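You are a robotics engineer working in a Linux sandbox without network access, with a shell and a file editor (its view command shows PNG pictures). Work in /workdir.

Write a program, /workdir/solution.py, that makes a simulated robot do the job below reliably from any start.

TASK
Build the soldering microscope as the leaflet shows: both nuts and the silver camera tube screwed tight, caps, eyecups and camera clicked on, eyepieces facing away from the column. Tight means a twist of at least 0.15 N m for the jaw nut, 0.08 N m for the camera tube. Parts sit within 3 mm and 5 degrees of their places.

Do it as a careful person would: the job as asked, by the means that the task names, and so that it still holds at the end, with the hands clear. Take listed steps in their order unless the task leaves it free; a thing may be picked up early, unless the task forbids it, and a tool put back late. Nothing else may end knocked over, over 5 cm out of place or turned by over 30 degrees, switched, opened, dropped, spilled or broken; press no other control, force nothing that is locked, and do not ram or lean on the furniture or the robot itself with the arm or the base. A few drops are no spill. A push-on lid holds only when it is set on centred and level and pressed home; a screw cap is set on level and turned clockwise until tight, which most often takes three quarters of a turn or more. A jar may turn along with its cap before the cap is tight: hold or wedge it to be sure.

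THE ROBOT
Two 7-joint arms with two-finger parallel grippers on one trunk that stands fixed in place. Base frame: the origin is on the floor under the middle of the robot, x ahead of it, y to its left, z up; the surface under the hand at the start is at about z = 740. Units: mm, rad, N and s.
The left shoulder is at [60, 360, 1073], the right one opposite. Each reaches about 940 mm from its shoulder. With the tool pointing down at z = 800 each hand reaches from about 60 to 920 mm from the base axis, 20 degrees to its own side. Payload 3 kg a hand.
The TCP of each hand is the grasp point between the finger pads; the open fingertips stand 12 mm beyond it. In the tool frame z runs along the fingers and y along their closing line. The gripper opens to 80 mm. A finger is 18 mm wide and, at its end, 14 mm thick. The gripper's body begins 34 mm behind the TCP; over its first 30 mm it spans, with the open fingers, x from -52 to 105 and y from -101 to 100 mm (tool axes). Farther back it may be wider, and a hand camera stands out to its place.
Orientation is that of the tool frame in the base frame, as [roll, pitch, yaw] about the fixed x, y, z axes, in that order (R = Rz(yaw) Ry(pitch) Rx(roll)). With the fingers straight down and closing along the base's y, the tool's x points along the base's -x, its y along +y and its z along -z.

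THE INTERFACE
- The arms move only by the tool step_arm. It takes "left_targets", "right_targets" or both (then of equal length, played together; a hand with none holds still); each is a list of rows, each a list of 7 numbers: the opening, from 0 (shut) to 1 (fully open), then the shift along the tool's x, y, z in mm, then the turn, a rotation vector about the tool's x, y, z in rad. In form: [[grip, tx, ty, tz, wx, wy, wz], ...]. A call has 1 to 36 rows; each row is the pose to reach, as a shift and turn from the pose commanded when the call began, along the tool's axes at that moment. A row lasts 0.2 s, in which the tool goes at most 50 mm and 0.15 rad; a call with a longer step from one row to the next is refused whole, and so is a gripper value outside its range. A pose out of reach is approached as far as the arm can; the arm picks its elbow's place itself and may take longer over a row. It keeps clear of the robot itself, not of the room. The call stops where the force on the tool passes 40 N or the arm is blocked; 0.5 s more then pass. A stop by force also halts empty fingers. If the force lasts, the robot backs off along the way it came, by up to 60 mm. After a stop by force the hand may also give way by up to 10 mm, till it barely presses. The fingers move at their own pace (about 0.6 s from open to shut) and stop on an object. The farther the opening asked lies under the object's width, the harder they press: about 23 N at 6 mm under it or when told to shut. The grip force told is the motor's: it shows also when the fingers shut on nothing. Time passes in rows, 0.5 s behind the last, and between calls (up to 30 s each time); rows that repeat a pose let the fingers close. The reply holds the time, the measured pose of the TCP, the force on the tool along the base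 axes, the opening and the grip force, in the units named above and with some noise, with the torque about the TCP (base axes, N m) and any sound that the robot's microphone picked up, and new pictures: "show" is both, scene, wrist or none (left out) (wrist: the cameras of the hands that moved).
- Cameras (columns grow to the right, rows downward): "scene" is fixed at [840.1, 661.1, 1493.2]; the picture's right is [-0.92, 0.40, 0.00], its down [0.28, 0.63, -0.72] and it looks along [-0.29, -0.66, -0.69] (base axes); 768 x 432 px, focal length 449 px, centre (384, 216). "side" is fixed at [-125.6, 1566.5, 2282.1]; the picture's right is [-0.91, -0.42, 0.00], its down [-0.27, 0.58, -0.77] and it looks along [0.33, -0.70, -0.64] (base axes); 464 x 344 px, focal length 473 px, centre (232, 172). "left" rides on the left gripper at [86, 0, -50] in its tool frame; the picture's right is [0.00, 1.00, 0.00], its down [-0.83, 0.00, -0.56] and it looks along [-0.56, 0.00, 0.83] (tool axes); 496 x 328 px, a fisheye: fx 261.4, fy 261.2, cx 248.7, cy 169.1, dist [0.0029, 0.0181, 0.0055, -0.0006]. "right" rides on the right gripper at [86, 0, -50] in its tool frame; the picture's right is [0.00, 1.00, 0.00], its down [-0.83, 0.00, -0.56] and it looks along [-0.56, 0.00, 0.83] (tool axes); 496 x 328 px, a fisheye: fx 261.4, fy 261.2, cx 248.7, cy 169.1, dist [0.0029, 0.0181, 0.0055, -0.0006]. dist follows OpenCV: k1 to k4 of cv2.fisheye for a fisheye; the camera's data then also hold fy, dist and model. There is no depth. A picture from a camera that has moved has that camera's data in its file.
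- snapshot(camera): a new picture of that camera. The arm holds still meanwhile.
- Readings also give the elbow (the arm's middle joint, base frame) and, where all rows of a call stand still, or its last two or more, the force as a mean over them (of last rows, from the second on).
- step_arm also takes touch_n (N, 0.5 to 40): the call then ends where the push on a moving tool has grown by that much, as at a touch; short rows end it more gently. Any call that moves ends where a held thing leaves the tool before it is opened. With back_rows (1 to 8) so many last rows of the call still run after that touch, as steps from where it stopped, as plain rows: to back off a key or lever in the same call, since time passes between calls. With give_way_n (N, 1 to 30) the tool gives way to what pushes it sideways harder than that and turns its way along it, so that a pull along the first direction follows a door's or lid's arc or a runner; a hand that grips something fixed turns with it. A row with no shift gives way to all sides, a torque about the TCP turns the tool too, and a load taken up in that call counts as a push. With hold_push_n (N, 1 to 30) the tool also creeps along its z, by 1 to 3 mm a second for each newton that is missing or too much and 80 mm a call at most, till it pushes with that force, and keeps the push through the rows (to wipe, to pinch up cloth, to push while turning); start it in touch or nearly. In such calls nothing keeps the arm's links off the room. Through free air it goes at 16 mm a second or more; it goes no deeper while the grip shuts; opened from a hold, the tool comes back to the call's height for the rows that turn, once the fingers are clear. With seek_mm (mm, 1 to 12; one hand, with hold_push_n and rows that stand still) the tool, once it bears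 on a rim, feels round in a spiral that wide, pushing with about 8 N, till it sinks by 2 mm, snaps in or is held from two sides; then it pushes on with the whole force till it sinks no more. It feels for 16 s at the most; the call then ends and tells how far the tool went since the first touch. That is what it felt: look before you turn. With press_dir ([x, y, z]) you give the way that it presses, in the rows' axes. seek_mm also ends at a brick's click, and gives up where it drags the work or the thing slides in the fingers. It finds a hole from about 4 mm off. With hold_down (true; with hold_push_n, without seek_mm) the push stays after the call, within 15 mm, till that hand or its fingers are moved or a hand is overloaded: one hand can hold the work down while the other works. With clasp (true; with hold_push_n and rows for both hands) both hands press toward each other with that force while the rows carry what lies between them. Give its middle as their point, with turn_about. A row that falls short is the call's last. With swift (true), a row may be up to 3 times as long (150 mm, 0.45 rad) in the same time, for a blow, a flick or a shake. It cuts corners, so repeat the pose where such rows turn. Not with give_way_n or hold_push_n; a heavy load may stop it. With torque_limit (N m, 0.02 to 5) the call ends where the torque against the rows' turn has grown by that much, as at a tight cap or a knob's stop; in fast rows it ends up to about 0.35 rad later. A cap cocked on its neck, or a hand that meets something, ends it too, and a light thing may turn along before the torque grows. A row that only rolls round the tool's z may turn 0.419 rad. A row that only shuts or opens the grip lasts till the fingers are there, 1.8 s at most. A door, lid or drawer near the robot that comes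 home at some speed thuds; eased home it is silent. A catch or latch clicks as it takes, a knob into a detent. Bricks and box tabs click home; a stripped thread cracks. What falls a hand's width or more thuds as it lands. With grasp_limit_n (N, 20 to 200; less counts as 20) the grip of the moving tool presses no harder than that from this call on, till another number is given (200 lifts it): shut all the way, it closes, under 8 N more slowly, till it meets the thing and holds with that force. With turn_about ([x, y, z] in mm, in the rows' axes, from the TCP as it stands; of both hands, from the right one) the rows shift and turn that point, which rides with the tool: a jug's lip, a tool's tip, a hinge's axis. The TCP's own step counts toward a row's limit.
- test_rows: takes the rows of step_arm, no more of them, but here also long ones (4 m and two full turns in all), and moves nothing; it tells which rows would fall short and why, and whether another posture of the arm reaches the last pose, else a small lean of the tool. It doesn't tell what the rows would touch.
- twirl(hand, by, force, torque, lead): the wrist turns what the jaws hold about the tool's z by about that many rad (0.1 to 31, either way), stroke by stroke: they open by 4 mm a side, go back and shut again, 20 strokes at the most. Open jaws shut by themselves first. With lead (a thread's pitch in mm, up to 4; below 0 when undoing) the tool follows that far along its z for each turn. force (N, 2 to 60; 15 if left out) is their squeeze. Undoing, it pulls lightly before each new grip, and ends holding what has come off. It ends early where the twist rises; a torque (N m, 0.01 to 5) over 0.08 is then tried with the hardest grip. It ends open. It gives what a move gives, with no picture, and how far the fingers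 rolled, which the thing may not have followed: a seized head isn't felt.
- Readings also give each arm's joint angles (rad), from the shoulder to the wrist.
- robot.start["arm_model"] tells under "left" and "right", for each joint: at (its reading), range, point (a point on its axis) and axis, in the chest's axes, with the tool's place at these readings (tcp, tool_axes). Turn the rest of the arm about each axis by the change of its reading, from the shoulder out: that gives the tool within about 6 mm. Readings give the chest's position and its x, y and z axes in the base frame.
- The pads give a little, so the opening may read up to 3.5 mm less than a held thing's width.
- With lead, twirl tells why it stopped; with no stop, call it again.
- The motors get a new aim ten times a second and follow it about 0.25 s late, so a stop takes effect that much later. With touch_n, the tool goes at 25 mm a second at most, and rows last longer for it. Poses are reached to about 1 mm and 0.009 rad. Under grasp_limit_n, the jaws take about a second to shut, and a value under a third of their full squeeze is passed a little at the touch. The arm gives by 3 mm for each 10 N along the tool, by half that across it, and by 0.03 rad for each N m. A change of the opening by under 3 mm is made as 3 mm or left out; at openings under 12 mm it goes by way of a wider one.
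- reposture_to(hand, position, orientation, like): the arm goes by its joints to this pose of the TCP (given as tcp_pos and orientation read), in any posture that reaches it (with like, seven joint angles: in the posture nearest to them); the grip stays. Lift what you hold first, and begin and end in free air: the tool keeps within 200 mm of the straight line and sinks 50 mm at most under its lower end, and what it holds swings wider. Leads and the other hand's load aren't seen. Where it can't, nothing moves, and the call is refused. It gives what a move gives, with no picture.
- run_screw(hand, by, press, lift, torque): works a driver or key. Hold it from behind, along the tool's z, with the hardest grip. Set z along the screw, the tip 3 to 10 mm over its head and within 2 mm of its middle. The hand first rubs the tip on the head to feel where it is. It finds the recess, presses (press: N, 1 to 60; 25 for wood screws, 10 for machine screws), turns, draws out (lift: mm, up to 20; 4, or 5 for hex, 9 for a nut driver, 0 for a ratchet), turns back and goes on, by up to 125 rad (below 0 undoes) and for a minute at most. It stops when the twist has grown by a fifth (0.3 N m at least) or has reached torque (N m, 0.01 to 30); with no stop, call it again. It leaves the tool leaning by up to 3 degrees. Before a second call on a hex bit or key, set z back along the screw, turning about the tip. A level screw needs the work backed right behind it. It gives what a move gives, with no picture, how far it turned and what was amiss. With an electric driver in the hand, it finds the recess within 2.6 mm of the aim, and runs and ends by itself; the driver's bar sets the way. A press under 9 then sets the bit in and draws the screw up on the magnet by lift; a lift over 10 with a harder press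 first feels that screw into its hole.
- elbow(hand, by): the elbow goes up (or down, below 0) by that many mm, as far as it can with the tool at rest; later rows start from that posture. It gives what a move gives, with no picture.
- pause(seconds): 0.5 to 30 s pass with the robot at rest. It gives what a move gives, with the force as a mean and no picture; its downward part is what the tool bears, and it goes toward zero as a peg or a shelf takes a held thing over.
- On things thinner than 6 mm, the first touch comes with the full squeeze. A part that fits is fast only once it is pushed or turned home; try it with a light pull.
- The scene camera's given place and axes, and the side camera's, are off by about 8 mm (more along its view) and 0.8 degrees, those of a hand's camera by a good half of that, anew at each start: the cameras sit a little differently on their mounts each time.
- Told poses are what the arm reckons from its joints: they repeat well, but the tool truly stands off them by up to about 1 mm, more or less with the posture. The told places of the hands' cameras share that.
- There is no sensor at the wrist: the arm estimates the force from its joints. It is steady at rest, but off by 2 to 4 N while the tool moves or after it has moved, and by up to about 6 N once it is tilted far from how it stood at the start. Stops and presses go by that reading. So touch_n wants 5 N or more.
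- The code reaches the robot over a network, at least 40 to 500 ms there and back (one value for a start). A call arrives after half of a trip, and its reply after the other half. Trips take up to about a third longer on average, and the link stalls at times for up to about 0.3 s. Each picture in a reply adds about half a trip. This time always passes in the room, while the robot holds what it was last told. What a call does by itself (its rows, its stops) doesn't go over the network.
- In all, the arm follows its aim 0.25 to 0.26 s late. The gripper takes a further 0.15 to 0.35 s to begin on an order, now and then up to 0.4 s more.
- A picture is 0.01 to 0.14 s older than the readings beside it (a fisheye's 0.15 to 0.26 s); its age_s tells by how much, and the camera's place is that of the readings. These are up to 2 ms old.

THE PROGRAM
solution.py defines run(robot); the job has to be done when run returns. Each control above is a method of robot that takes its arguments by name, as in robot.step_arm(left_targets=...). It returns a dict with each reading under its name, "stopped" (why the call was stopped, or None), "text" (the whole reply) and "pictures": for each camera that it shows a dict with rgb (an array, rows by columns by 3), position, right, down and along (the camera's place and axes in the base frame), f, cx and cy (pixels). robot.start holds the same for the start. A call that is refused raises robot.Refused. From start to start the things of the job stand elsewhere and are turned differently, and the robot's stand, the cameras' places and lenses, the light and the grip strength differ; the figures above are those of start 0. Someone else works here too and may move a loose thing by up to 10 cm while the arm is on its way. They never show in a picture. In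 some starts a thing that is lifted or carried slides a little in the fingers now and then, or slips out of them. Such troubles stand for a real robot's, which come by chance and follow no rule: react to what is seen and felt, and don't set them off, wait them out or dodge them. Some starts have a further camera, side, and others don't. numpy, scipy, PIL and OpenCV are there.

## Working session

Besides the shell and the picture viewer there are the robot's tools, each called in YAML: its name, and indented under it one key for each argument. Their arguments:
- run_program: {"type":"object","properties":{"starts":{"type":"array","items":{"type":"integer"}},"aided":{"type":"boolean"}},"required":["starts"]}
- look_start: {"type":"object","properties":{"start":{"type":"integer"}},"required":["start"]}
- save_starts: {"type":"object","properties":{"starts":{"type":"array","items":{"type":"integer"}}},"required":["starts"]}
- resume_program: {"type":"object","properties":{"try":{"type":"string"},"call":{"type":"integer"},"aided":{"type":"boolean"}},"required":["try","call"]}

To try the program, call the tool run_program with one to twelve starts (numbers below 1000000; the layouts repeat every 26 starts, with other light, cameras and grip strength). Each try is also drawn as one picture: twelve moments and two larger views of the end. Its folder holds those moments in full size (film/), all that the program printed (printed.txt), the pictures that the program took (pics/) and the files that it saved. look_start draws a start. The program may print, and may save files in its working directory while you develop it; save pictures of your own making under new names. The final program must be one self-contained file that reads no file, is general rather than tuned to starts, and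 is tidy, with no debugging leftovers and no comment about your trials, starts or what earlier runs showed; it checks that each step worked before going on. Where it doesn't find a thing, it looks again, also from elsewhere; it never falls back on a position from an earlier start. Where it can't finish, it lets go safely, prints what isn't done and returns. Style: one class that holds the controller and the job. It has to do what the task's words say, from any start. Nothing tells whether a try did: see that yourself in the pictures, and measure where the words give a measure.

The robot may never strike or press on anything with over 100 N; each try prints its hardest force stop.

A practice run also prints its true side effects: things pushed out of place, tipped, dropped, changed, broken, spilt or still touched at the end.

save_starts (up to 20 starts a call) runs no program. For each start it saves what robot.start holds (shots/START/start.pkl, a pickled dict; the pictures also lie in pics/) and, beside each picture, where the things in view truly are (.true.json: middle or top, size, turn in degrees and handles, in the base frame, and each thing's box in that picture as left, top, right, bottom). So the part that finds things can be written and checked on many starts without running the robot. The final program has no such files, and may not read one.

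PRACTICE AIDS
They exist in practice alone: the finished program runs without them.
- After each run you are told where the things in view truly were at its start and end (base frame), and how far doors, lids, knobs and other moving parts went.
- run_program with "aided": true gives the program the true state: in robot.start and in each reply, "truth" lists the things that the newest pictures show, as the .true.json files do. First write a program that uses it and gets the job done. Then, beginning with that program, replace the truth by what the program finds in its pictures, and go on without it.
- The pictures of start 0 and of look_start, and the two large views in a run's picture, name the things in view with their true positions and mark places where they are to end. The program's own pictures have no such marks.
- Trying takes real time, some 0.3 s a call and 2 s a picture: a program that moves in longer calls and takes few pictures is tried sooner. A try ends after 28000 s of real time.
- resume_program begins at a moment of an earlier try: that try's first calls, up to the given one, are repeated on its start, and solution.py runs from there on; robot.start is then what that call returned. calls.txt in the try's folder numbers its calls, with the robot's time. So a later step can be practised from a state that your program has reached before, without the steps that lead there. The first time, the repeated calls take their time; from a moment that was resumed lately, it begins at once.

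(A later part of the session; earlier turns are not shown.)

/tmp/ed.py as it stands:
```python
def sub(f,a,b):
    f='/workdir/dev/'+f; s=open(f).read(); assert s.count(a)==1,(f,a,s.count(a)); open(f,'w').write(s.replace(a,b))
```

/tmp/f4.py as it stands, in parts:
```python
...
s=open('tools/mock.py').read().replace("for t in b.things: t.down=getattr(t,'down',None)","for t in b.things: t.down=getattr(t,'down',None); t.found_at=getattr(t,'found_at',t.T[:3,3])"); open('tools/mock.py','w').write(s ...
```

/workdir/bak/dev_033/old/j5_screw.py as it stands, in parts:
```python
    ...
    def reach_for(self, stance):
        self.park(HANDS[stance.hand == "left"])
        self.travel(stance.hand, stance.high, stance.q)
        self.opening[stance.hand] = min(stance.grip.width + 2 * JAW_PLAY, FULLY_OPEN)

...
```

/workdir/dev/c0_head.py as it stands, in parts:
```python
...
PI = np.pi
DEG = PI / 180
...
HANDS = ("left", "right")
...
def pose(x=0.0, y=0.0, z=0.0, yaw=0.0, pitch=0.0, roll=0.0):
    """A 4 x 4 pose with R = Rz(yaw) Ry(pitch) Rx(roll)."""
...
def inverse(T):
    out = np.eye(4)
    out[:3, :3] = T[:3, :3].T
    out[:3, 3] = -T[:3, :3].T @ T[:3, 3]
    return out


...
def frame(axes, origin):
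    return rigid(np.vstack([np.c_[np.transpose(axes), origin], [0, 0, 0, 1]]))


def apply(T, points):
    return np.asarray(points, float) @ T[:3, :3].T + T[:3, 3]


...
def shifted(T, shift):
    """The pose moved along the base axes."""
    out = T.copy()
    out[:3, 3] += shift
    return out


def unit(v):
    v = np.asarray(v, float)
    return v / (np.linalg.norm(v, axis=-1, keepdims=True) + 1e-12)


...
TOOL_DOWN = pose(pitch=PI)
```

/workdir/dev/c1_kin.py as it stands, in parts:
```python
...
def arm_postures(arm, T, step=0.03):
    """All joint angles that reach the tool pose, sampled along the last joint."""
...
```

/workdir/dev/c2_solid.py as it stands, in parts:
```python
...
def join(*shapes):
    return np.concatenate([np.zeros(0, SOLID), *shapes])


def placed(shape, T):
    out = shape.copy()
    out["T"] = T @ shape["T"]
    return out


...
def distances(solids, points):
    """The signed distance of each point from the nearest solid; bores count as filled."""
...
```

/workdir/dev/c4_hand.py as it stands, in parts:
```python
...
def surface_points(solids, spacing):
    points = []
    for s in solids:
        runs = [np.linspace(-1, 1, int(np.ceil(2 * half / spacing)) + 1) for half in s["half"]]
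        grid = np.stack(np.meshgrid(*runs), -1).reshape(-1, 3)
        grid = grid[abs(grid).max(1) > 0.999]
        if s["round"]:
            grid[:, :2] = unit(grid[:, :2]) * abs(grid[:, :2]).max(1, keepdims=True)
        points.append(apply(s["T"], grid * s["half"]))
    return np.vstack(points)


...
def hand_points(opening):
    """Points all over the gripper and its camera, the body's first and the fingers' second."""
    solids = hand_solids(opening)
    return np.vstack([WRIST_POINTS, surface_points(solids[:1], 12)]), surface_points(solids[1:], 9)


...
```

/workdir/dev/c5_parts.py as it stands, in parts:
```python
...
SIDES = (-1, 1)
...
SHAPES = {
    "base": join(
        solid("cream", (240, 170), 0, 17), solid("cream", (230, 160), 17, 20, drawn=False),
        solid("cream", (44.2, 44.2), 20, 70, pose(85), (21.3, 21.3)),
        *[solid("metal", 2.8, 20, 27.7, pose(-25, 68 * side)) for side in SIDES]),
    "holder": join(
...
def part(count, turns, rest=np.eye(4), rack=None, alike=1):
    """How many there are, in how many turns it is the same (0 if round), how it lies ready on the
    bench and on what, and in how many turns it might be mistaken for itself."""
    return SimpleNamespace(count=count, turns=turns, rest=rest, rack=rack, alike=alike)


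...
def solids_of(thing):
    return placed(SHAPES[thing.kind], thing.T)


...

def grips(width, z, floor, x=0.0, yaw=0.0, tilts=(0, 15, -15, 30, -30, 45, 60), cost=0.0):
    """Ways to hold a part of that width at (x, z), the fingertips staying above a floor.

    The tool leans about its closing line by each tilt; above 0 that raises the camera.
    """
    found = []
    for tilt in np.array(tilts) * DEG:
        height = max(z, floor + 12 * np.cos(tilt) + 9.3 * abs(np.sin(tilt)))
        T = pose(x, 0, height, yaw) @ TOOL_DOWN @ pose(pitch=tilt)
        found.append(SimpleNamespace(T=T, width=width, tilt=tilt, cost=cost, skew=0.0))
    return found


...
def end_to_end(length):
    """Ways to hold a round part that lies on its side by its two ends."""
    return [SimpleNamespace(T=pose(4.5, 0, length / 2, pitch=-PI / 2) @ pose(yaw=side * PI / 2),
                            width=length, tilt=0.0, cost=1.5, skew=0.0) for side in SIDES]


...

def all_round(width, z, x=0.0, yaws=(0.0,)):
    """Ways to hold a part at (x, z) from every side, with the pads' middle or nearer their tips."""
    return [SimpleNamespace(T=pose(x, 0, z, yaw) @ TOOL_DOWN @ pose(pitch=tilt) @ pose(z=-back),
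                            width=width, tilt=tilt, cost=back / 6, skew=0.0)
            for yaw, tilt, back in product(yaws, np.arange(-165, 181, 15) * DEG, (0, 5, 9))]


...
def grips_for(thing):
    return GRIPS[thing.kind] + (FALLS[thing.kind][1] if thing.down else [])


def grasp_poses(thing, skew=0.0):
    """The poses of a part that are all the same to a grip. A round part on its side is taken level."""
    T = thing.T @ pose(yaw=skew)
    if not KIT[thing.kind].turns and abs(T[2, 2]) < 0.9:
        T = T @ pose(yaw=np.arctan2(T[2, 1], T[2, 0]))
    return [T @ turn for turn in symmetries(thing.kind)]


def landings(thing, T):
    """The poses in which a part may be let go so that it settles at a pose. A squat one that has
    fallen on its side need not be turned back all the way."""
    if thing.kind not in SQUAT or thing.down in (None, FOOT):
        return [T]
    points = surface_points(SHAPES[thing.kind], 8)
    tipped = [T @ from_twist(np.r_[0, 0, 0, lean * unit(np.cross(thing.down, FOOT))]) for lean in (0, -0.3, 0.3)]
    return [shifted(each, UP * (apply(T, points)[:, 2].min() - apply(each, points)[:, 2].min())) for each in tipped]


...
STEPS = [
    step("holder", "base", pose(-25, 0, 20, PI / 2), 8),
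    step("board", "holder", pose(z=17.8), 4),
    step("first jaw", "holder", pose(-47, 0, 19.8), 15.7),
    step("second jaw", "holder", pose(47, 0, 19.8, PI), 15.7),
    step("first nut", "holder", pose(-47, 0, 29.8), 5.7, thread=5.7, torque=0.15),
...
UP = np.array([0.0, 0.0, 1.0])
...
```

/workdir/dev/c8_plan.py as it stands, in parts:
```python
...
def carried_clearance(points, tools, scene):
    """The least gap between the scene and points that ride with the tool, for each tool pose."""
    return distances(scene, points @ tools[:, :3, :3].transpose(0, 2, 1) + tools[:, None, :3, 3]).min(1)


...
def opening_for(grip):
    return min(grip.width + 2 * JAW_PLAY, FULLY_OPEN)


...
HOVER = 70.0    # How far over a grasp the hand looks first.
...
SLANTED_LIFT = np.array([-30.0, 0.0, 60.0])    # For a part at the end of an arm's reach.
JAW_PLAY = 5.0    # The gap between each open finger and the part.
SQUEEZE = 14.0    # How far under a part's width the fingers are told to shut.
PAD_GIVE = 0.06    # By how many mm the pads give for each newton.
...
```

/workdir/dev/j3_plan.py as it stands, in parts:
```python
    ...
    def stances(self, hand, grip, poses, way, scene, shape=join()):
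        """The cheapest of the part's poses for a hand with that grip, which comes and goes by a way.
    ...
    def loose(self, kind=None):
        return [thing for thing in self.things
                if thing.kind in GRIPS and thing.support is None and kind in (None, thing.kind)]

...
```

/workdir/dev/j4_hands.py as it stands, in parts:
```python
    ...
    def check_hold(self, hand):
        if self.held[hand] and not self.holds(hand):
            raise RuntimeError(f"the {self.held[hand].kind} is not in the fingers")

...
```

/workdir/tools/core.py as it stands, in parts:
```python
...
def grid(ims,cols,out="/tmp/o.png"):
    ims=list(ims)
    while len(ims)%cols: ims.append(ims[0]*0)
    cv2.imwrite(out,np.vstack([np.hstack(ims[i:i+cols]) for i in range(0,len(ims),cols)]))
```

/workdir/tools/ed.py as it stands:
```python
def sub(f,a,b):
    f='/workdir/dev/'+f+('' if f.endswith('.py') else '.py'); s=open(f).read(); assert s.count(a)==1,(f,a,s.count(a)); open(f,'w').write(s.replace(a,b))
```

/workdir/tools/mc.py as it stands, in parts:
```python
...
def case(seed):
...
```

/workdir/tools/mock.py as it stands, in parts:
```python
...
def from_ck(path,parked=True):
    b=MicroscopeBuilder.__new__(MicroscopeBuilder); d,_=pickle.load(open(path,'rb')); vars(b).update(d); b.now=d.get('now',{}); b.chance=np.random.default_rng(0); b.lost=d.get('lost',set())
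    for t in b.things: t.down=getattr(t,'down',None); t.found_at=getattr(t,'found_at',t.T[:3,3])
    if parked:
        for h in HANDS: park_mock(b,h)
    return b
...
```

```bash
cd /workdir && cat > tools/diag.py <<'EOF'
import sys
exec(open('/workdir/tools/mc.py').read().split("if __name__")[0])
def real(path,kind):
    b=from_ck(path); t=[t for t in b.loose(kind) if t.down][0]; st=[s for s in STEPS if s.kind==kind and s.name not in b.built][0]
    return b,t,st,f'{path} {kind} {t.down} {t.T[:3,3].round()}'
def get(name):
    return real('/workdir/runs/040_start127/ck_end.pkl','cup') if name=='cup' else real('/workdir/runs/041_start141/ck_end.pkl','column') if name=='col' else case(int(name))
def why(b,t):
    scene=b.scene(t); out=[]; stat={}
    for g in grips_for(t):
        body,fingers=hand_points(opening_for(g))
        for T in grasp_poses(t,g.skew):
            tool=T@g.T
            if tool[2,2]>0.3 or min(apply(tool,body)[:,2].min(),apply(tool,fingers)[:,2].min())<740: continue
            path=np.array([shifted(tool,HOVER*UP*s) for s in (0,.07,.2,.45,.7,1)]); sc=join(scene,placed(SHAPES[t.kind],T))
            bg=carried_clearance(body,path,sc).min(); fg=carried_clearance(fingers,path[:4],sc).min()
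            reach=[h[0] for h in HANDS if len(arm_postures(b.arms[h],tool,0.1))]
            cost=min(b.stances(h,g,[T],HOVER*UP,scene,SHAPES[t.kind]).cost for h in HANDS) if bg>2.5 and fg>.5 else np.inf
            out.append((cost,-min(bg-2.5,fg-.5),round(bg,1),round(fg,1),''.join(reach),round(g.tilt/DEG),g.width,g.T[:3,3].round(1).tolist(),round(np.degrees(np.arccos(-tool[2,2])))))
    out.sort(key=lambda o:o[:2]); return out
if __name__=='__main__' and sys.argv[0].endswith('diag.py'):
    for name in sys.argv[1:]:
        b,t,st,label=get(name); print(label); o=why(b,t); print('  n',len(o),'feasible',sum(x[0]<12 for x in o))
        for x in o[:4]: print('    cost %.1f'%x[0],*x[2:])
        print('  near',[(x.kind,round(float(distances(solids_of(x),surface_points(solids_of(t),10)).min()))) for x in b.things if x is not t and distances(solids_of(x),surface_points(solids_of(t),10)).min()<60])
EOF
export OMP_NUM_THREADS=1 OPENBLAS_NUM_THREADS=1; (python tools/diag.py cup col 7 8 20 19 > /tmp/d1.txt 2>&1 &) ; python tools/diag.py 33 29 36 38 50 > /tmp/d2.txt 2>&1; sleep 5; cat /tmp/d1.txt /tmp/d2.txt
```

```text
/workdir/runs/040_start127/ck_end.pkl cup (0, 0, 1) [ 608. -104.  757.]
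  n 72 feasible 0
    cost inf 19.1 2.5 lr 180 35.9 [0.0, 0.0, 2.0] 1
    cost inf 14.1 0.2 lr 165 35.9 [2.3, 0.0, 2.3] 15
    cost inf 22.0 -0.7 lr 180 35.9 [0.0, 0.0, 2.0] 1
    cost inf 16.4 -3.4 lr 165 35.9 [2.3, 0.0, 2.3] 15
  near [('base', 8), ('stand', -1), ('holder', 54)]
/workdir/runs/041_start141/ck_end.pkl column (1, 0, 0) [715. 130. 768.]
  n 82 feasible 0
    cost inf 10.5 1.1  -60 20 [-7.8, 0.0, 119.5] 25
    cost inf 4.9 1.1  60 20 [7.8, 0.0, 119.5] 25
    cost inf 1.5 3.0 l -90 20 [0.0, 0.0, 50.0] 5
    cost inf 1.5 3.0 l 90 20 [0.0, 0.0, 50.0] 5
  near [('base', 1), ('board', 30), ('holder', 1), ('block', -1), ('sleeve', 40), ('cap', 49), ('nut', 21), ('jaw', 9)]
7 151 head (0.98,0,-0.21) way^ [553  22]
  n 216 feasible 0
    cost inf -9.1 4.9 l 150 57 [-4.5, 0.0, 38.2] 72
    cost inf -4.9 -11.5 lr -15 54 [6.7, 0.0, 84.8] 63
    cost inf 5.7 -11.7 lr 0 54 [8.0, 0.0, 89.0] 78
    cost inf -9.8 2.3 l 165 57 [-2.3, 0.0, 37.3] 87
  near [('base', 2), ('arm', 43), ('board', 19), ('holder', 15), ('ring', 44), ('nut', 29), ('nut', 29), ('jaw', 21), ('jaw', 32)]
8 133 column (1,0,0) pick [851  -1]
  n 18 feasible 0
    cost inf -4.0 -15.7 lr -45 20 [-6.4, 0.0, 121.4] 45
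    cost inf -10.6 -16.6 lr -75 20 [-4.8, 0.0, 116.3] 15
    cost inf -10.6 -16.6 lr 75 20 [4.8, 0.0, 116.3] 15
    cost inf -9.7 -16.8 lr -75 20 [-8.7, 0.0, 117.3] 15
  near [('base', 6), ('block', 1), ('leaflet', 56)]
20 136 column (1,0,0) pick [764 233]
  n 18 feasible 0
    cost inf 11.5 -15.1 l -75 20 [-8.7, 0.0, 117.3] 15
    cost inf 11.5 -15.1 l 75 20 [8.7, 0.0, 117.3] 15
    cost inf 2.3 -15.2  -60 20 [-7.8, 0.0, 119.5] 30
    cost inf 2.3 -15.2  60 20 [7.8, 0.0, 119.5] 30
  near [('base', 30), ('arm', 18), ('block', 1), ('sleeve', 9)]
19 131 arm (0.1,0.84,-0.53) pick [597 296]
  n 0 feasible 0
  near [('block', 26)]
33 136 arm (0.1,0.84,-0.53) seat [ 803 -233]
  n 0 feasible 0
  near [('base', 17), ('column', 43), ('head', 6), ('stand', 1), ('leaflet', 37), ('sleeve', 45), ('cup', 1)]
29 136 board T way^ [561 -39]
  n 84 feasible 0
    cost inf 24.0 0.3 lr 180 61.8 [0.0, -0.0, -8.7] 0
    cost inf 24.0 0.3 lr 180 61.8 [0.0, -0.0, -8.7] 0
    cost inf 24.0 0.3 lr 180 61.8 [0.0, 0.0, -8.7] 0
    cost inf 24.0 0.3 lr 180 61.8 [0.0, 0.0, -8.7] 0
  near [('base', 0), ('holder', 8)]
36 128 nut T seat [697 -50]
  n 24 feasible 0
    cost inf -11.0 -2.8 lr 180 23.6 [0.0, 0.0, 0.0] 0
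    cost inf -11.1 -3.3 lr 180 23.6 [0.0, 0.0, 0.0] 0
    cost inf -11.4 -7.6 lr 180 23.6 [0.0, 0.0, 0.0] 0
    cost inf -11.4 -7.6 lr 180 23.6 [0.0, 0.0, 0.0] 0
  near [('base', 3), ('head', 34), ('stand', 16), ('holder', 19), ('jaw', 46)]
38 124 cap (1,0,0) way [532  99]
  n 26 feasible 0
    cost inf -0.8 -2.5 lr -60 27.6 [-7.8, 0.0, 13.5] 30
    cost inf 4.6 -3.6 lr 75 27.6 [8.7, 0.0, 11.3] 15
    cost inf -1.6 -4.5 lr 90 27.6 [9.0, 0.0, 9.0] 0
    cost inf -3.7 -5.8 lr -75 27.6 [-4.8, 0.0, 10.3] 15
  near [('base', 1), ('board', 57), ('holder', 10), ('block', 35), ('jaw', 30), ('nut', 38)]
50 134 eyepiece U way^ [764  -2]
  n 168 feasible 0
    cost inf -11.3 -9.2 r 60 29.1 [0.0, 0.0, 34.0] 60
    cost inf -12.1 -2.7 r 60 29.1 [0.0, 0.0, 34.0] 60
    cost inf -12.3 1.8 lr 60 29.1 [0.0, 0.0, 34.0] 60
    cost inf -13.0 -7.2 r 60 29.1 [0.0, 0.0, 34.0] 60
  near [('base', 1), ('board', 28), ('column', 25), ('holder', 21), ('nut', 43), ('nut', 59), ('sleeve', 21), ('jaw', 31), ('jaw', 45)]
```

```bash
cd /workdir && cat tools/falls.py | head -30; for r in runs/039_* runs/040_* runs/041_*; do echo "$(basename $r): $(cat $r/brief.txt | tr ';' '\n' | grep -E 'TROUBLE|thud' | sed 's/ *#//; s/TROUBLE //; s/is not in the fingers/slip/; s/heard: //' | tr '\n' ';' | cut -c1-330)"; done
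```

```text
import sys
exec(open('/workdir/tools/mock.py').read())
run=sys.argv[1]; rng=np.random.default_rng(int(run[-2:]))
for st in STEPS:
    if st.kind not in FALLS or st.name.startswith('second') or (sys.argv[2:] and st.kind not in sys.argv[2:]): continue
    out=[]
    for down in FALLS[st.kind][0]:
        b=from_ck(f'/workdir/runs/{run}/ck_{st.name.replace(" ","_")}.pkl'); t=b.loose(st.kind)[0]; w=lie(st.kind,down); sc=b.scene(t)[1:]
        p0=t.T[:2,3].copy()
        for k in range(200):
            t.T=pose(*(p0+rng.normal(0,15+k,2)),740,rng.uniform(0,7))@w.rest
            if distances(sc,surface_points(solids_of(t),10)).min()>8 and t.T[0,3]<820: break
        t.down=down; t0=time.time(); log=[]
        def carry(p):
            log.append(('H' if p.meeting else 'A')+f"{'' if p.thing is t else '('+p.thing.kind+')'}{p.take.hand[0]}{p.take.grip.tilt/DEG:.0f}/{p.put.grip.tilt/DEG:.0f}:{p.cost:.1f}")
            x=p.thing; 
            if x.down and (p.put.T[2,2]<0.9): x.T=p.put.T; log[-1]='S'+log[-1][1:]
            elif x.down: x.T=p.put.T if x.kind in('head','board') else pose(*p.put.T[:2,3],740,heading(p.put.T))@lie(x.kind,FOOT if KIT[x.kind].rack else None).rest; x.down=FOOT if x.kind=='column' or (x.kind in('head','board') and p.put.T[2,3]<743) else None
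            else: x.T=p.put.T
        b.carry,b.account_for_parts=carry,lambda:None
        try: p=b.prepare(st); log.append(f'ok{p.cost:.1f}')
        except RuntimeError as e: log.append('FAIL')
        out.append(f"{'F' if down==FOOT else 'T' if down==TOP else str(down).replace(' ','')} {' '.join(log)} {time.time()-t0:.0f}s")
    print(st.kind,' | '.join(out),flush=True)
039_start120: 
039_start121: 
039_start123: 
039_start124: 404 the nut is not where it was;
039_start125: 570 the ring is not where it was;
039_start144: 
040_start126: 492 the left arm was stopped: stopped (left hand): the held thing left the tool;507 the arm slip;899 the left hand stopped short: stopped in row 1 (left hand): the force on the tool passed its limit at 40 N (the readings are from after the stop);
040_start127: 63 the holder slip;114 thud | stopped (left ha;114 the left arm was stopped: stopped (left hand): the held thing left the tool;1022 thud | stopped (right h;1022 the right arm was stopped: stopped (right hand): the held thing left the tool;1211 no hand can get at the cup;1211 no hand can get at the cup;1211 no hand can get at the
040_start128: 874 no hand can get at the cup;874 no hand can get at the cup;874 no hand can get at the cup;874 no hand can get at the cup;874 no hand can get at the cup;874 no hand can get at the cup;
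040_start129: 825 the eyepiece is not where it was;
040_start130: 
040_start131: 864 the eyepiece slip;
040_start132: 157 the jaw is not where it was;
040_start133: 
040_start134: 858 the right hand stopped short: stopped in row 1 (right hand): the force on the tool passed its limit at 40 N (the readings are from after the stop);
040_start135: 
040_start136: 143 the jaw is not where it was;559 the arm is not where it was;
040_start151: 
041_start137: 
041_start138: 
041_start139: 114 the jaw is not where it was;541 thud | stopped (left ha;541 the left arm was stopped: stopped (left hand): the held thing left the tool;568 thud | stopped (left ha;568 the left arm was stopped: stopped (left hand): the held thing left the tool;
041_start140: 737 the camera is not where it was;
041_start141: 108 the jaw is not where it was;537 it does not go on;651 it does not go on;677 the column slip;695 no hand can get at the column;695 no hand can get at the column;695 no hand can get at the column;
041_start142: 
041_start143: 488 the sleeve is not where it was;630 thud | stopped (right h;630 the right arm was stopped: stopped (right hand): the held thing left the tool;647 the lens slip;
041_start145: 145 the left arm was stopped: stopped (left hand): the held thing left the tool;537 the cap slip;
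041_start146: 816 the right hand stopped short: stopped in row 1 (right hand): the force on the tool passed its limit at 40 N (the readings are from after the stop);824 the right hand stopped short: stopped in row 1 (right hand): the force on the tool passed its limit at 40 N (the readings are from after the stop);
041_start147: 113 the jaw is not where it was;
041_start154: 471 the column slip;702 the tube slip;
041_start180: 
```

```bash
cd /workdir && cat dev/c0_head.py && sed -n 1,100p dev/c2_solid.py
```

```text
"""Builds the soldering microscope with two arms, guided by the hand cameras."""

from contextlib import suppress
from itertools import product
from types import SimpleNamespace

import cv2
import numpy as np
from scipy import ndimage
from scipy.sparse import csgraph
from scipy.spatial.transform import Rotation
from scipy.stats import qmc

PI = np.pi
DEG = PI / 180
TABLE_Z = 740.0
HANDS = ("left", "right")


def other_hand(hand):
    return HANDS[hand == "left"]


# ---------------------------------------------------------------- poses

def pose(x=0.0, y=0.0, z=0.0, yaw=0.0, pitch=0.0, roll=0.0):
    """A 4 x 4 pose with R = Rz(yaw) Ry(pitch) Rx(roll)."""
    cy, sy, cp, sp = np.cos(yaw), np.sin(yaw), np.cos(pitch), np.sin(pitch)
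    cr, sr = np.cos(roll), np.sin(roll)
    return np.array([[cy * cp, cy * sp * sr - sy * cr, cy * sp * cr + sy * sr, x],
                     [sy * cp, sy * sp * sr + cy * cr, sy * sp * cr - cy * sr, y],
                     [-sp, cp * sr, cp * cr, z],
                     [0.0, 0.0, 0.0, 1.0]])


def inverse(T):
    out = np.eye(4)
    out[:3, :3] = T[:3, :3].T
    out[:3, 3] = -T[:3, :3].T @ T[:3, 3]
    return out


def rigid(T):
    """The nearest pose with square unit axes."""
    u, _, vt = np.linalg.svd(T[:3, :3])
    out = np.array(T, float)
    out[:3, :3] = u @ vt
    return out


def frame(axes, origin):
    return rigid(np.vstack([np.c_[np.transpose(axes), origin], [0, 0, 0, 1]]))


def apply(T, points):
    return np.asarray(points, float) @ T[:3, :3].T + T[:3, 3]


def from_twist(twist):
    """The pose for a shift and a rotation vector."""
    T = np.eye(4)
    T[:3, :3] = Rotation.from_rotvec(twist[3:]).as_matrix()
    T[:3, 3] = twist[:3]
    return T


def to_twist(T):
    return np.r_[T[:3, 3], Rotation.from_matrix(T[:3, :3]).as_rotvec()]


def shifted(T, shift):
    """The pose moved along the base axes."""
    out = T.copy()
    out[:3, 3] += shift
    return out


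def unit(v):
    v = np.asarray(v, float)
    return v / (np.linalg.norm(v, axis=-1, keepdims=True) + 1e-12)


def dot(a, b):
    return (a * b).sum(-1)


def wrap(angle, period=2 * PI):
    return (angle + period / 2) % period - period / 2


def heading(T):
    return np.arctan2(T[1, 0], T[0, 0])


def angle_between(a, b):
    return np.arccos(np.clip(dot(unit(a), unit(b)), -1, 1))


TOOL_DOWN = pose(pitch=PI)


# ---------------------------------------------------------------- solids

SOLID = np.dtype([("T", float, (4, 4)), ("half", float, 3), ("round", bool), ("bore", float, 2),
                  ("round_bore", bool), ("colour", float, 3), ("vague", bool), ("drawn", bool)])

# Colours are relative to the bench top. Metal mirrors its surroundings, so its colour is vague.
COLOURS = {
    "bench": (1.0, 1.0, 1.0), "cream": (1.6, 1.52, 1.3), "white": (1.65, 1.6, 1.45),
    "black": (0.34, 0.33, 0.31), "foam": (0.52, 0.51, 0.49), "blue": (0.25, 0.45, 0.95),
    "cyan": (0.3, 0.95, 1.1), "green": (0.3, 0.7, 0.35), "red": (1.3, 0.25, 0.22),
    "glass": (0.42, 0.66, 0.85), "shadow": (0.12, 0.12, 0.12),
    "metal": (1.15, 1.15, 1.1), "hollow": (0.34, 0.33, 0.31), "unknown": (1.0, 1.0, 1.0),
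}


def solid(colour, outer, z0, z1, at=None, bore=None, drawn=True):
    """A rod (outer is a radius) or a block (outer is two widths), perhaps with a bore."""
    s = np.zeros(1, SOLID)
    s["T"] = (np.eye(4) if at is None else at) @ pose(z=(z0 + z1) / 2)
    s["round"] = np.isscalar(outer)
    s["half"][0, :2] = outer if np.isscalar(outer) else np.divide(outer, 2)
    s["half"][0, 2] = (z1 - z0) / 2
    if bore is not None:
        s["round_bore"] = np.isscalar(bore)
        s["bore"] = bore if np.isscalar(bore) else np.divide(bore, 2)
    s["colour"] = COLOURS[colour]
    s["vague"] = colour in ("metal", "hollow", "unknown")
    s["drawn"] = drawn
    return s


def join(*shapes):
    return np.concatenate([np.zeros(0, SOLID), *shapes])


def placed(shape, T):
    out = shape.copy()
    out["T"] = T @ shape["T"]
    return out


def prism_span(o, d, half, is_round):
    """Where rays enter and leave endless upright prisms."""
    low, high = (-half - o) / d, (half - o) / d
    enter, leave = np.minimum(low, high).max(1), np.maximum(low, high).min(1)
    a, b = dot(d, d), dot(o, d)
    square = b * b - a * (dot(o, o) - half[:, 0] ** 2)
    root = np.where(square > 0, np.sqrt(abs(square)), -1e6)
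    return np.where(is_round, (-b - root) / a, enter), np.where(is_round, (-b + root) / a, leave)


def cast(solids, origin, rays):
    """For each ray the distance, the solid, its surface normal and whether that is in a bore."""
    centre = solids["T"][:, :3, 3] - origin
    along = rays @ centre.T
    reach = dot(solids["half"], solids["half"])
    ray, which = np.nonzero((dot(centre, centre) - along ** 2 < reach) & (along > -np.sqrt(reach)))
    R = solids["T"][which, :3, :3]
    half, bore = solids["half"][which], solids["bore"][which]
    o = -np.einsum("nji,nj->ni", R, centre[which])
    d = np.einsum("nji,nj->ni", R, rays[ray]) + 1e-9
    enter, leave = prism_span(o[:, :2], d[:, :2], half[:, :2], solids["round"][which])
    low, high = (-half[:, 2] - o[:, 2]) / d[:, 2], (half[:, 2] - o[:, 2]) / d[:, 2]
    on_end = np.minimum(low, high) > enter
    enter, leave = np.maximum(enter, np.minimum(low, high)), np.minimum(leave, np.maximum(low, high))
    bore_in, bore_out = prism_span(o[:, :2], d[:, :2], bore, solids["round_bore"][which])
    in_bore = (bore[:, 0] > 0) & (bore_in < enter) & (enter < bore_out)
    enter = np.where(in_bore, bore_out, enter)
    hits = np.flatnonzero((enter < leave) & (enter > 0))
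    hits = hits[np.argsort(-enter[hits])]
    first = np.full(len(rays), -1)
    first[ray[hits]] = hits
    found, k = first >= 0, first[first >= 0]
    spot = o[k, :2] + d[k, :2] * enter[k, None]
    is_round = np.where(in_bore[k], solids["round_bore"][which[k]], solids["round"][which[k]])
    share = abs(spot) / np.where(in_bore[k, None], bore[k], half[k, :2])
    wall = np.where(is_round[:, None], unit(spot), np.sign(spot) * (share >= share[:, ::-1]))
    local = np.c_[np.where(in_bore[k, None], -wall, wall), np.zeros(len(k))]
    ends = on_end[k] & ~in_bore[k]
    local[ends] = -np.sign(d[k][ends, 2:]) * [0, 0, 1]
    depth, index = np.full(len(rays), 1e5), np.full(len(rays), -1)
    normal, inside = np.zeros((len(rays), 3)), np.zeros(len(rays), bool)
    depth[found], index[found], inside[found] = enter[k], which[k], in_bore[k]
    normal[found] = np.einsum("nij,nj->ni", R[k], local)
    return depth, index, normal, inside


def shade(solids, origin, rays):
    """The expected colour along each ray, whether it is vague, and the distance."""
    depth, index, normal, inside = cast(solids, origin, rays)
    light = (0.7 + 0.3 * normal[:, 2]) * np.where(inside, 0.6, 1.0)
    return solids["colour"][index] * light[:, None], solids["vague"][index] | (index < 0), depth


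def extents(solids):
    """How far each solid reaches from its middle along the base axes."""
    return np.einsum("nij,nj->ni", abs(solids["T"][:, :3, :3]), solids["half"])
```

```bash
cd /workdir && sed -n 100,175p dev/c2_solid.py; cat tools/ed.py; cat dev/r2.py dev/r4.py
```

```text
def tops(solids):
    return solids["T"][:, 2, 3] + extents(solids)[:, 2]


def distances(solids, points):
    """The signed distance of each point from the nearest solid; bores count as filled."""
    points = np.asarray(points, float)
    best = np.full(points.shape[:-1], 1e3)
    low, high = points.reshape(-1, 3).min(0), points.reshape(-1, 3).max(0)
    centre, extent = solids["T"][:, :3, 3], extents(solids)
    for s in solids[((centre - extent < high + 130) & (centre + extent > low - 130)).all(1)]:
        x, y, z = np.moveaxis(abs((points - s["T"][:3, 3]) @ s["T"][:3, :3]), -1, 0)
        z = z - s["half"][2]
        if s["round"]:
            x, y = np.hypot(x, y) - s["half"][0], -1e3
        else:
            x, y = x - s["half"][0], y - s["half"][1]
        outside = np.sqrt(np.maximum(x, 0) ** 2 + np.maximum(y, 0) ** 2 + np.maximum(z, 0) ** 2)
        best = np.minimum(best, outside + np.minimum(np.maximum(np.maximum(x, y), z), 0))
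    return best


def rim_points(half, is_round, spacing):
    """Points on the outline of a cross-section, scaled to unit size, and their tangents."""
    if is_round:
        count = max(10, int(2 * PI * half[0] / spacing))
        a = np.arange(count) * 2 * PI / count
        return np.c_[np.cos(a), np.sin(a)], np.c_[-np.sin(a), np.cos(a)]
    points, tangents = [], []
    for k in (0, 1):
        run = spread(half[k], spacing)
        for side in (-1, 1):
            points.append(np.roll(np.c_[run, np.full(len(run), side)], k, 1))
            tangents.append(np.tile(np.roll([1.0, 0.0], k), (len(run), 1)))
    return np.vstack(points), np.vstack(tangents)


def spread(half, spacing):
    count = int(np.clip(2 * half / spacing, 1, 30))
    return (np.arange(count) + 0.5) * 2 / count - 1


def edge_points(solids, eye, spacing):
    """Points on the edges and outlines of solids as seen from the eye, and their tangents."""
    points, tangents, source = [], [], []
    for k, s in enumerate(solids):
        if not s["drawn"]:
            continue
        seen_from = apply(inverse(s["T"]), eye)
        sections = [(s["half"][:2], s["round"])]
        if s["bore"][0] > 0:
            sections.append((s["bore"], s["round_bore"]))
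        for is_bore, (half, is_round) in enumerate(sections):
            rim, along = rim_points(half, is_round, spacing)
            ends = (-1, 1) if s["half"][2] > 0.3 else (np.sign(seen_from[2]),)
            spots = [np.c_[rim, np.full(len(rim), end)] for end in ends]
            ways = [np.c_[along, np.zeros(len(rim))] for _ in ends]
            corners = [(-1, -1), (-1, 1), (1, -1), (1, 1)]
            if is_round:
                off = np.arccos(min(1.0, half[0] / (np.hypot(*seen_from[:2]) + 1e-9)))
                a = np.arctan2(seen_from[1], seen_from[0]) + np.array([-off, off])
                corners = np.c_[np.cos(a), np.sin(a)]
            if not is_bore and s["half"][2] > 1.2:
                run = spread(s["half"][2], spacing)
                spots += [np.c_[np.tile(corner, (len(run), 1)), run] for corner in corners]
                ways += [np.tile([0.0, 0.0, 1.0], (len(run), 1)) for _ in corners]
            spots = np.vstack(spots)
            points.append(apply(s["T"], spots * np.r_[half, s["half"][2]]))
            tangents.append(np.vstack(ways) @ s["T"][:3, :3].T)
            source.append(np.c_[spots, np.full(len(spots), k), np.full(len(spots), is_bore)])
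    return np.vstack(points), np.vstack(tangents), np.vstack(source)

def sub(f,a,b):
    f='/workdir/dev/'+f+('' if f.endswith('.py') else '.py'); s=open(f).read(); assert s.count(a)==1,(f,a,s.count(a)); open(f,'w').write(s.replace(a,b))
def drop(b,t,rng,moving):
    plan=b.plan([t],grasp_poses(t),HOVER*UP)
    if not plan: print('no plan',t.kind,end='; '); return False
    b.pick(plan); h=plan.take.hand
    up=rng.uniform(10,100)+(30 if t.kind in('head','column') else 0); T=shifted(b.aim[h],up*UP); pts=b.riding_points(h); sc=b.obstacles(h)
    for _ in range(50):
        a=rng.uniform(0,7); d=np.array([np.cos(a),np.sin(a),0])
        if carried_clearance(pts,np.array([shifted(T,d*k) for k in (0,40,80,120)]),sc).min()>10 and b.posture(h,shifted(T,d*120),sc,b.joints(h),3)[0]<3 and 330<(T[:3,3]+d*120)[0]<800: break
    else: moving=0
    b.glide(h,T); b.held[h]=None; b.opening[h]=min(80,plan.take.grip.width+10)
    b.glide(h,shifted(T,d*120*moving),step=30,rest=1); b.stance[h]=None
    b.forget(t,T[:3,3]+d*60*moving); return True
def run(robot):
    b=MB(robot); rng=np.random.default_rng(int(abs(robot.start['left_tcp_pos'][0])*10))
    def go():
        b.persist(b.survey); b.account_for_parts()
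        kinds=['nut','cup','cap','jaw','camera','lens','ring','board','eyepiece','sleeve','tube','arm','column','head']
        for n,kind in enumerate(kinds):
            try:
                b.recover(); t=b.loose(kind)[0]; moving=int(rng.random()<0.6); b.note('DROP',kind,moving)
                if not drop(b,t,rng,moving): continue
                b.search(kind); t=b.things[-1] if b.things[-1].kind==kind else b.things[-2]
                print(f'{kind} m{moving} #{NC[0]} {t.down} {t.T[:3,3].round().astype(int)}',end='; ')
            except (RuntimeError,LookupError) as e:
                print(kind,'FAILED',e,end='; ')
                if b.missing(kind): b.add(kind,pose(2000,0,0))
        for h in HANDS: b.park(h)
    _n=BRIEF; guarded(b,go)
LISTS=[[('cup',TOP),('jaw',TOP),('cap',TOP),('jaw',(0,1,0)),('cap',FLANK),('board',TOP),('cup',(0.98,0,-0.2))],
 [('lens',TOP),('camera',TOP),('eyepiece',TOP),('ring',TOP),('nut',FLANK),('jaw',(-1,0,0)),('camera',FLANK),('lens',(0.95,0,-0.3))]]
def topple(b,t,down):
    rests=[r for rs in b.rests(t,down) for r in rs[::2]][:8]; poses=[T for r in rests for T in grasp_poses(r)]
    t.down=down; goals=poses if down==TOP else poses
    plan=(down!=TOP and b.plan([t],poses,HOVER*UP,most=12)) or b.plan_hand_over(t,poses)
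    if not plan: t.down=None; raise RuntimeError('no plan to topple')
    b.carry(plan)
def run(robot):
    b=MB(robot); TESTS=LISTS[int(abs(robot.start['left_tcp_pos'][0]-480.6)>0.5)]
    def go():
        b.persist(b.survey); b.account_for_parts()
        for kind,down in TESTS:
            try:
                b.recover(); t=min(b.loose(kind),key=lambda t:t.T[0,3]); save(b,f'{kind}{down}'); old=[x for x in b.things if x is not t]
                topple(b,t,down); print(f'\n{kind}{down} #{NC[0]}',end=' ')
                for k in range(4):
                    b.search(kind); t=[x for x in b.loose(kind) if not any(x is o for o in old)][0]
                    print(f'found {t.down} {t.T[:3,3].round().astype(int)} #{NC[0]}',end='; ')
                    if t.down in(None,FOOT): break
                    plan=b.plan_aside(t); print('H' if plan and plan.meeting else 'A' if plan else 'S',end=' ')
                    b.carry(plan) if plan else b.set_aside(t)
            except (RuntimeError,LookupError) as e:
                print(kind,'FAILED',e,end='; ')
                if b.missing(kind): b.add(kind,pose(2000,0,0))
        b.persist(b.rest); print()
    guarded(b,go)
```

```bash
cd /workdir && mkdir -p bak/src_042a && cp dev/c[0-8]_*.py dev/j[0-9]_*.py bak/src_042a/ && python - <<'EOF'
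exec(open('tools/ed.py').read())
sub('c5_parts','''def grips(width, z, floor,''','''def make_grip(T, width, tilt=0.0, cost=0.0, play=5.0):
    """The tool's pose on a part, how awkward that is, and the gap from each open finger to the part."""
    return SimpleNamespace(T=T, width=width, tilt=tilt, cost=cost, play=play, skew=0.0)


def grips(width, z, floor,''')
sub('c5_parts','''        T = pose(x, 0, height, yaw) @ TOOL_DOWN @ pose(pitch=tilt)
        found.append(SimpleNamespace(T=T, width=width, tilt=tilt, cost=cost, skew=0.0))
''','''        found.append(make_grip(pose(x, 0, height, yaw) @ TOOL_DOWN @ pose(pitch=tilt), width, tilt, cost))
''')
sub('c5_parts','''    return [SimpleNamespace(T=pose(4.5, 0, length / 2, pitch=-PI / 2) @ pose(yaw=side * PI / 2),
                            width=length, tilt=0.0, cost=1.5, skew=0.0) for side in SIDES]
''','''    return [make_grip(pose(4.5, 0, length / 2, pitch=-PI / 2) @ pose(yaw=side * PI / 2), length, cost=1.5)
            for side in SIDES]
''')
sub('c5_parts','''}



def all_round''','''}


def all_round''')
sub('c5_parts','''    return [SimpleNamespace(T=pose(x, 0, z, yaw) @ TOOL_DOWN @ pose(pitch=tilt) @ pose(z=-back),
                            width=width, tilt=tilt, cost=back / 6, skew=0.0)
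''','''    return [make_grip(pose(x, 0, z, yaw) @ TOOL_DOWN @ pose(pitch=tilt) @ pose(z=-back), width, tilt, back / 6)
''')
sub('c5_parts','''def landings(thing, T):''','''def chance_pinches(thing, chance):
    """Chance ways to hold a part as it lies, wherever the pads find two opposite faces."""
    shape, up = SHAPES[thing.kind], grasp_poses(thing)[0][2, :3]
    points = surface_points(shape, 2)
    for s in chance.choice(shape, 12000):
        across = (s["T"] @ pose(yaw=s["round"] * chance.uniform(0, PI)))[:3, chance.integers(3)] * chance.choice(SIDES)
        if abs(across @ up) > 0.5:
            continue
        down = unit(across * (across @ up) - up)
        T = (frame([np.cross(across, down), across, down], apply(s["T"], chance.uniform(-1, 1, 3) * s["half"]))
             @ pose(pitch=chance.normal(0.15, 0.45)) @ pose(chance.uniform(-5, 5), 0, chance.uniform(-10, 0)))
        x, y, z = apply(inverse(T), points).T
        between, on_pads = (abs(x) < 9.5) & (abs(z) < 12.5), (abs(x) < 7) & (abs(z) < 10)
        if not on_pads.any():
            continue
        sides = y[between].min(), y[between].max()
        faces = [np.c_[x, z][on_pads & (abs(y - side) < 0.4)] for side in sides]
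        if 10 < np.ptp(sides) < 72 and (cdist(*faces) < 1.5).any(1).sum() > 3:
            T = T @ pose(y=np.mean(sides))
            lever = np.linalg.norm(np.cross(T[:3, 3] - points.mean(0), up))
            yield make_grip(T, np.ptp(sides), cost=2 + lever / 30, play=chance.choice((2.5, 4.0)))


def landings(thing, T):''')
sub('c0_head','from itertools import product','from itertools import islice, product')
sub('c0_head','from scipy.spatial.transform','from scipy.spatial.distance import cdist\nfrom scipy.spatial.transform')
sub('c8_plan','grip.width + 2 * JAW_PLAY','grip.width + 2 * grip.play')
sub('c8_plan','JAW_PLAY = 5.0    # The gap between each open finger and the part.\n','')
sub('c4_hand','''        points.append(apply(s["T"], grid * s["half"]))
''','''        grid *= s["half"]
        points.append(apply(s["T"], grid[np.hypot(*grid[:, :2].T) >= s["bore"][0]]))
''')
EOF
grep -n "JAW_PLAY\|SimpleNamespace(T=" dev/c[0-8]_*.py dev/j*.py; cat dev/j5_screw.py
```

```text
dev/c5_parts.py:119:    return SimpleNamespace(T=T, width=width, tilt=tilt, cost=cost, play=play, skew=0.0)
dev/j5_screw.py:85:        self.glide(hand, opening=grip.width + 4 * JAW_PLAY if step.kind == "tube" else None)

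    # ------------------------------------------------------------ screwing and straightening

    def offset(self, step):
        """The shift and turn by which a built part is off its seat."""
        return to_twist(inverse(self.built[step.support].T @ step.seat) @ self.built[step.name].T)

    def come_over(self, step, options, turns, height):
        """Takes a hand over a built part with one of these grips, and looks where the part is now.

        Returns the stance and the part's pose, as it is to be held, on its support.
        """
        thing, support = self.built[step.name], self.built[step.support]
        seats = [support.T @ step.seat @ pose(z=height) @ turn for turn in turns]
        stance = self.best_stance(options, seats, 55 * seats[0][:3, 2], self.scene(thing))
        if stance.cost > MOST_AWKWARD:
            raise RuntimeError(f"no hand can get at the {step.name}")
        seat = inverse(support.T) @ stance.T
        self.reach_for(stance)
        self.locate_work(support, thing.T, self.look_round(stance.hand, self.near(support, thing.T), thing.T))
        return stance, seat

    def free_turns(self, hand, T, grip, scene, most):
        """The angles, at most so far apart, between which a hand can turn a part about its z."""
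        body, fingers = hand_points(opening_for(grip))
        ends = []
        for sign in (-1, 1):
            angle, q = 0.0, self.joints(hand)
            usual = self.posture(hand, T @ grip.T, scene, q, 1.0)[0]
            while abs(angle) < most:
                tool = T @ pose(yaw=angle + 0.1 * sign) @ grip.T
                cost, q = self.posture(hand, tool, scene, q, 1.0)
                if (cost > usual + 1 or carried_clearance(body, tool[None], scene)[0] < 8
                        or carried_clearance(fingers, tool[None], scene)[0] < 0.5):
                    break
                angle += 0.1 * sign
            ends.append(angle)
        if ends[1] - ends[0] <= most:
            return ends
        middle = np.clip(0, ends[0] + most / 2, ends[1] - most / 2)
        return middle - most / 2, middle + most / 2

    def stroke(self, step, hand, grip, T, start, angle, **options):
        """Grips a part at that pose, turns it clockwise and lets go. Tells whether it turned freely."""
        self.glide(hand, T @ pose(yaw=start) @ grip.T)
        self.glide(hand, opening=grip.width - SQUEEZE)
        if self.now[hand + "_grip_width"] < grip.width - 4:
            self.forget(self.built.pop(step.name), T[:3, 3])
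            raise RuntimeError("it has come off its stud")
        free = self.glide(hand, T @ pose(yaw=start - angle) @ grip.T, **options)
        twist = self.now[hand + "_ft_torque"][2]
        self.glide(hand, opening=opening_for(grip))
        self.note("stroke", round(angle, 1), free, round(twist - self.now[hand + "_ft_torque"][2], 2))
        return free

    def screw(self, step):
        """Turns a part down its thread stroke by stroke, till it takes its torque twice running.

        The last strokes are short, and on the tube the pads then lie across the way in which the
        head, which is loose in the objective, drags it along. The arm springs back from a stop,
        so a plain stroke comes last.
        """
        thing, support = self.built[step.name], self.built[step.support]
        height = np.clip(self.offset(step)[2], 0, step.thread)
        height = step.thread if height > step.thread - 1.5 else height
        turns = [pose(), pose(yaw=PI)] if step.kind == "tube" else symmetries(step.kind)
        stance, seat = self.come_over(step, GRIPS[step.kind], turns, height)
        hand, grip, T = stance.hand, stance.grip, support.T @ seat
        self.glide(hand, T @ pose(z=20) @ grip.T)
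        self.glide(hand, T @ grip.T, step=5, touch_n=8)
        low, high = self.free_turns(hand, T, grip, self.scene(thing), 2.8)
        if high - low < 0.3:
            raise RuntimeError("there is no room to turn it")
        self.note("screw", hand, grip.tilt / DEG, round(low, 1), round(high, 1), height)
        left, stops = 2 * PI * height, 0
        while stops < 3 and left > -12:
            angle = min(max(left - 1.5, 0.4), high - low)
            limit = {"torque_limit": step.torque + (0.06 if left > -6 else 0.03)} if left < 1.9 and stops < 2 else {}
            T = support.T @ seat @ pose(z=max(left, 0) / (2 * PI) - height)
            free = self.stroke(step, hand, grip, T, np.clip(angle / 2, low + angle, high), angle, **limit)
            stops = 0 if free and stops < 2 else stops + 1
            left -= angle
        self.note("SCREWED", step.name, stops, round(left, 1))
        thing.T, thing.fast = support.T @ step.seat, stops == 3
        self.glide(hand, opening=grip.width + 4 * JAW_PLAY if step.kind == "tube" else None)
        self.back_off(hand)
        if step.kind == "tube":
            self.locate_head(hand)
        if not thing.fast:
            self.locate(thing, self.look_round(hand, [thing], thing.T), [1, 1, 3, 0.01, 0.01, 1e-4])
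            raise RuntimeError("it does not get tight")

    def head_error(self, askew):
        return wrap(heading(self.built["base"].T) + askew - heading(self.built["head"].T))

    def locate_head(self, hand):
        """Finds how far the head has been turned."""
        head = self.built["head"]
        group = self.carried_by(head)
        item = self.sight_head(group, self.look_round(hand, group, head.T @ pose(-20, 0, 100)), range(-99, 37, 9))
        if item.support < HINT:
            raise RuntimeError("the head is not seen")
        self.move(head, item.T)

    def head_handles(self):
        """The kind and pose of the outermost round thing on each eye tube."""
        for name, tube in zip(("first", "second"), EYE_TUBES):
            outer = self.built.get(name + " cup") or self.built.get(name + " eyepiece")
            yield (outer.kind, outer.T) if outer else ("eyepiece", self.built["head"].T @ tube @ pose(z=-41))

    def turn_head(self, askew=0.0):
        """Turns the head till the eyepieces face away from the column, or by an angle from that.

        By as much as it lags behind the hand, the next turn goes further.
        """
        head, lag = self.built["head"], 0.0
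        for _ in range(5):
            self.note("head error", round(self.head_error(askew) / DEG, 1))
            if abs(self.head_error(askew)) < 2 * DEG:
                return
            angle = np.clip(self.head_error(askew), -0.7, 0.7)
            turn, best = head.T @ pose(yaw=angle) @ inverse(head.T), SimpleNamespace(cost=MOST_AWKWARD)
            scene, rest = self.scene(), self.scene(*self.carried_by(head))
            for kind, T in self.head_handles():
                for hand, grip, spin in product(HANDS, GRIPS[kind], symmetries(kind)[::2]):
                    stance = self.stances(hand, grip, [T @ spin], 45 * T[:3, 2], scene)
                    if stance.cost < best.cost:
                        after = self.stances(hand, grip, [turn @ T @ spin], 45 * turn[:3, :3] @ T[:3, 2], rest)
                        stance.cost = max(stance.cost, after.cost)
                        best = min(best, stance, key=lambda stance: stance.cost)
            if best.cost == MOST_AWKWARD:
                raise RuntimeError("no hand can get at the head")
            hand, hold = best.hand, inverse(head.T) @ best.T
            self.reach_for(best)
            self.locate_work(head, best.T, self.look_round(hand, self.carried_by(head), best.T))
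            self.glide(hand, head.T @ hold @ pose(z=25) @ best.grip.T)
            self.grasp(hand, head.T @ hold, best.grip)
            angle = np.clip(self.head_error(askew) + lag * np.sign(self.head_error(askew)), -0.7, 0.7)
            for share in np.linspace(0, 1, 2 + int(abs(angle) / 0.15))[1:]:
                self.glide(hand, head.T @ pose(yaw=share * angle) @ hold @ best.grip.T, step=4)
            self.move(head, head.T @ pose(yaw=angle) @ inverse(head.T))
            best.way = 45 * (head.T @ hold)[:3, 2]
            best.high = shifted(self.aim[hand], best.way)
            self.glide(hand, opening=opening_for(best.grip))
            self.back_off(hand)
            expected = self.head_error(askew)
            self.locate_head(hand)
            lag = np.clip((self.head_error(askew) - expected) * np.sign(angle), 0, 5 * DEG)
        if abs(self.head_error(askew)) > 4 * DEG:
            raise RuntimeError("the head does not stay as it is turned")
```

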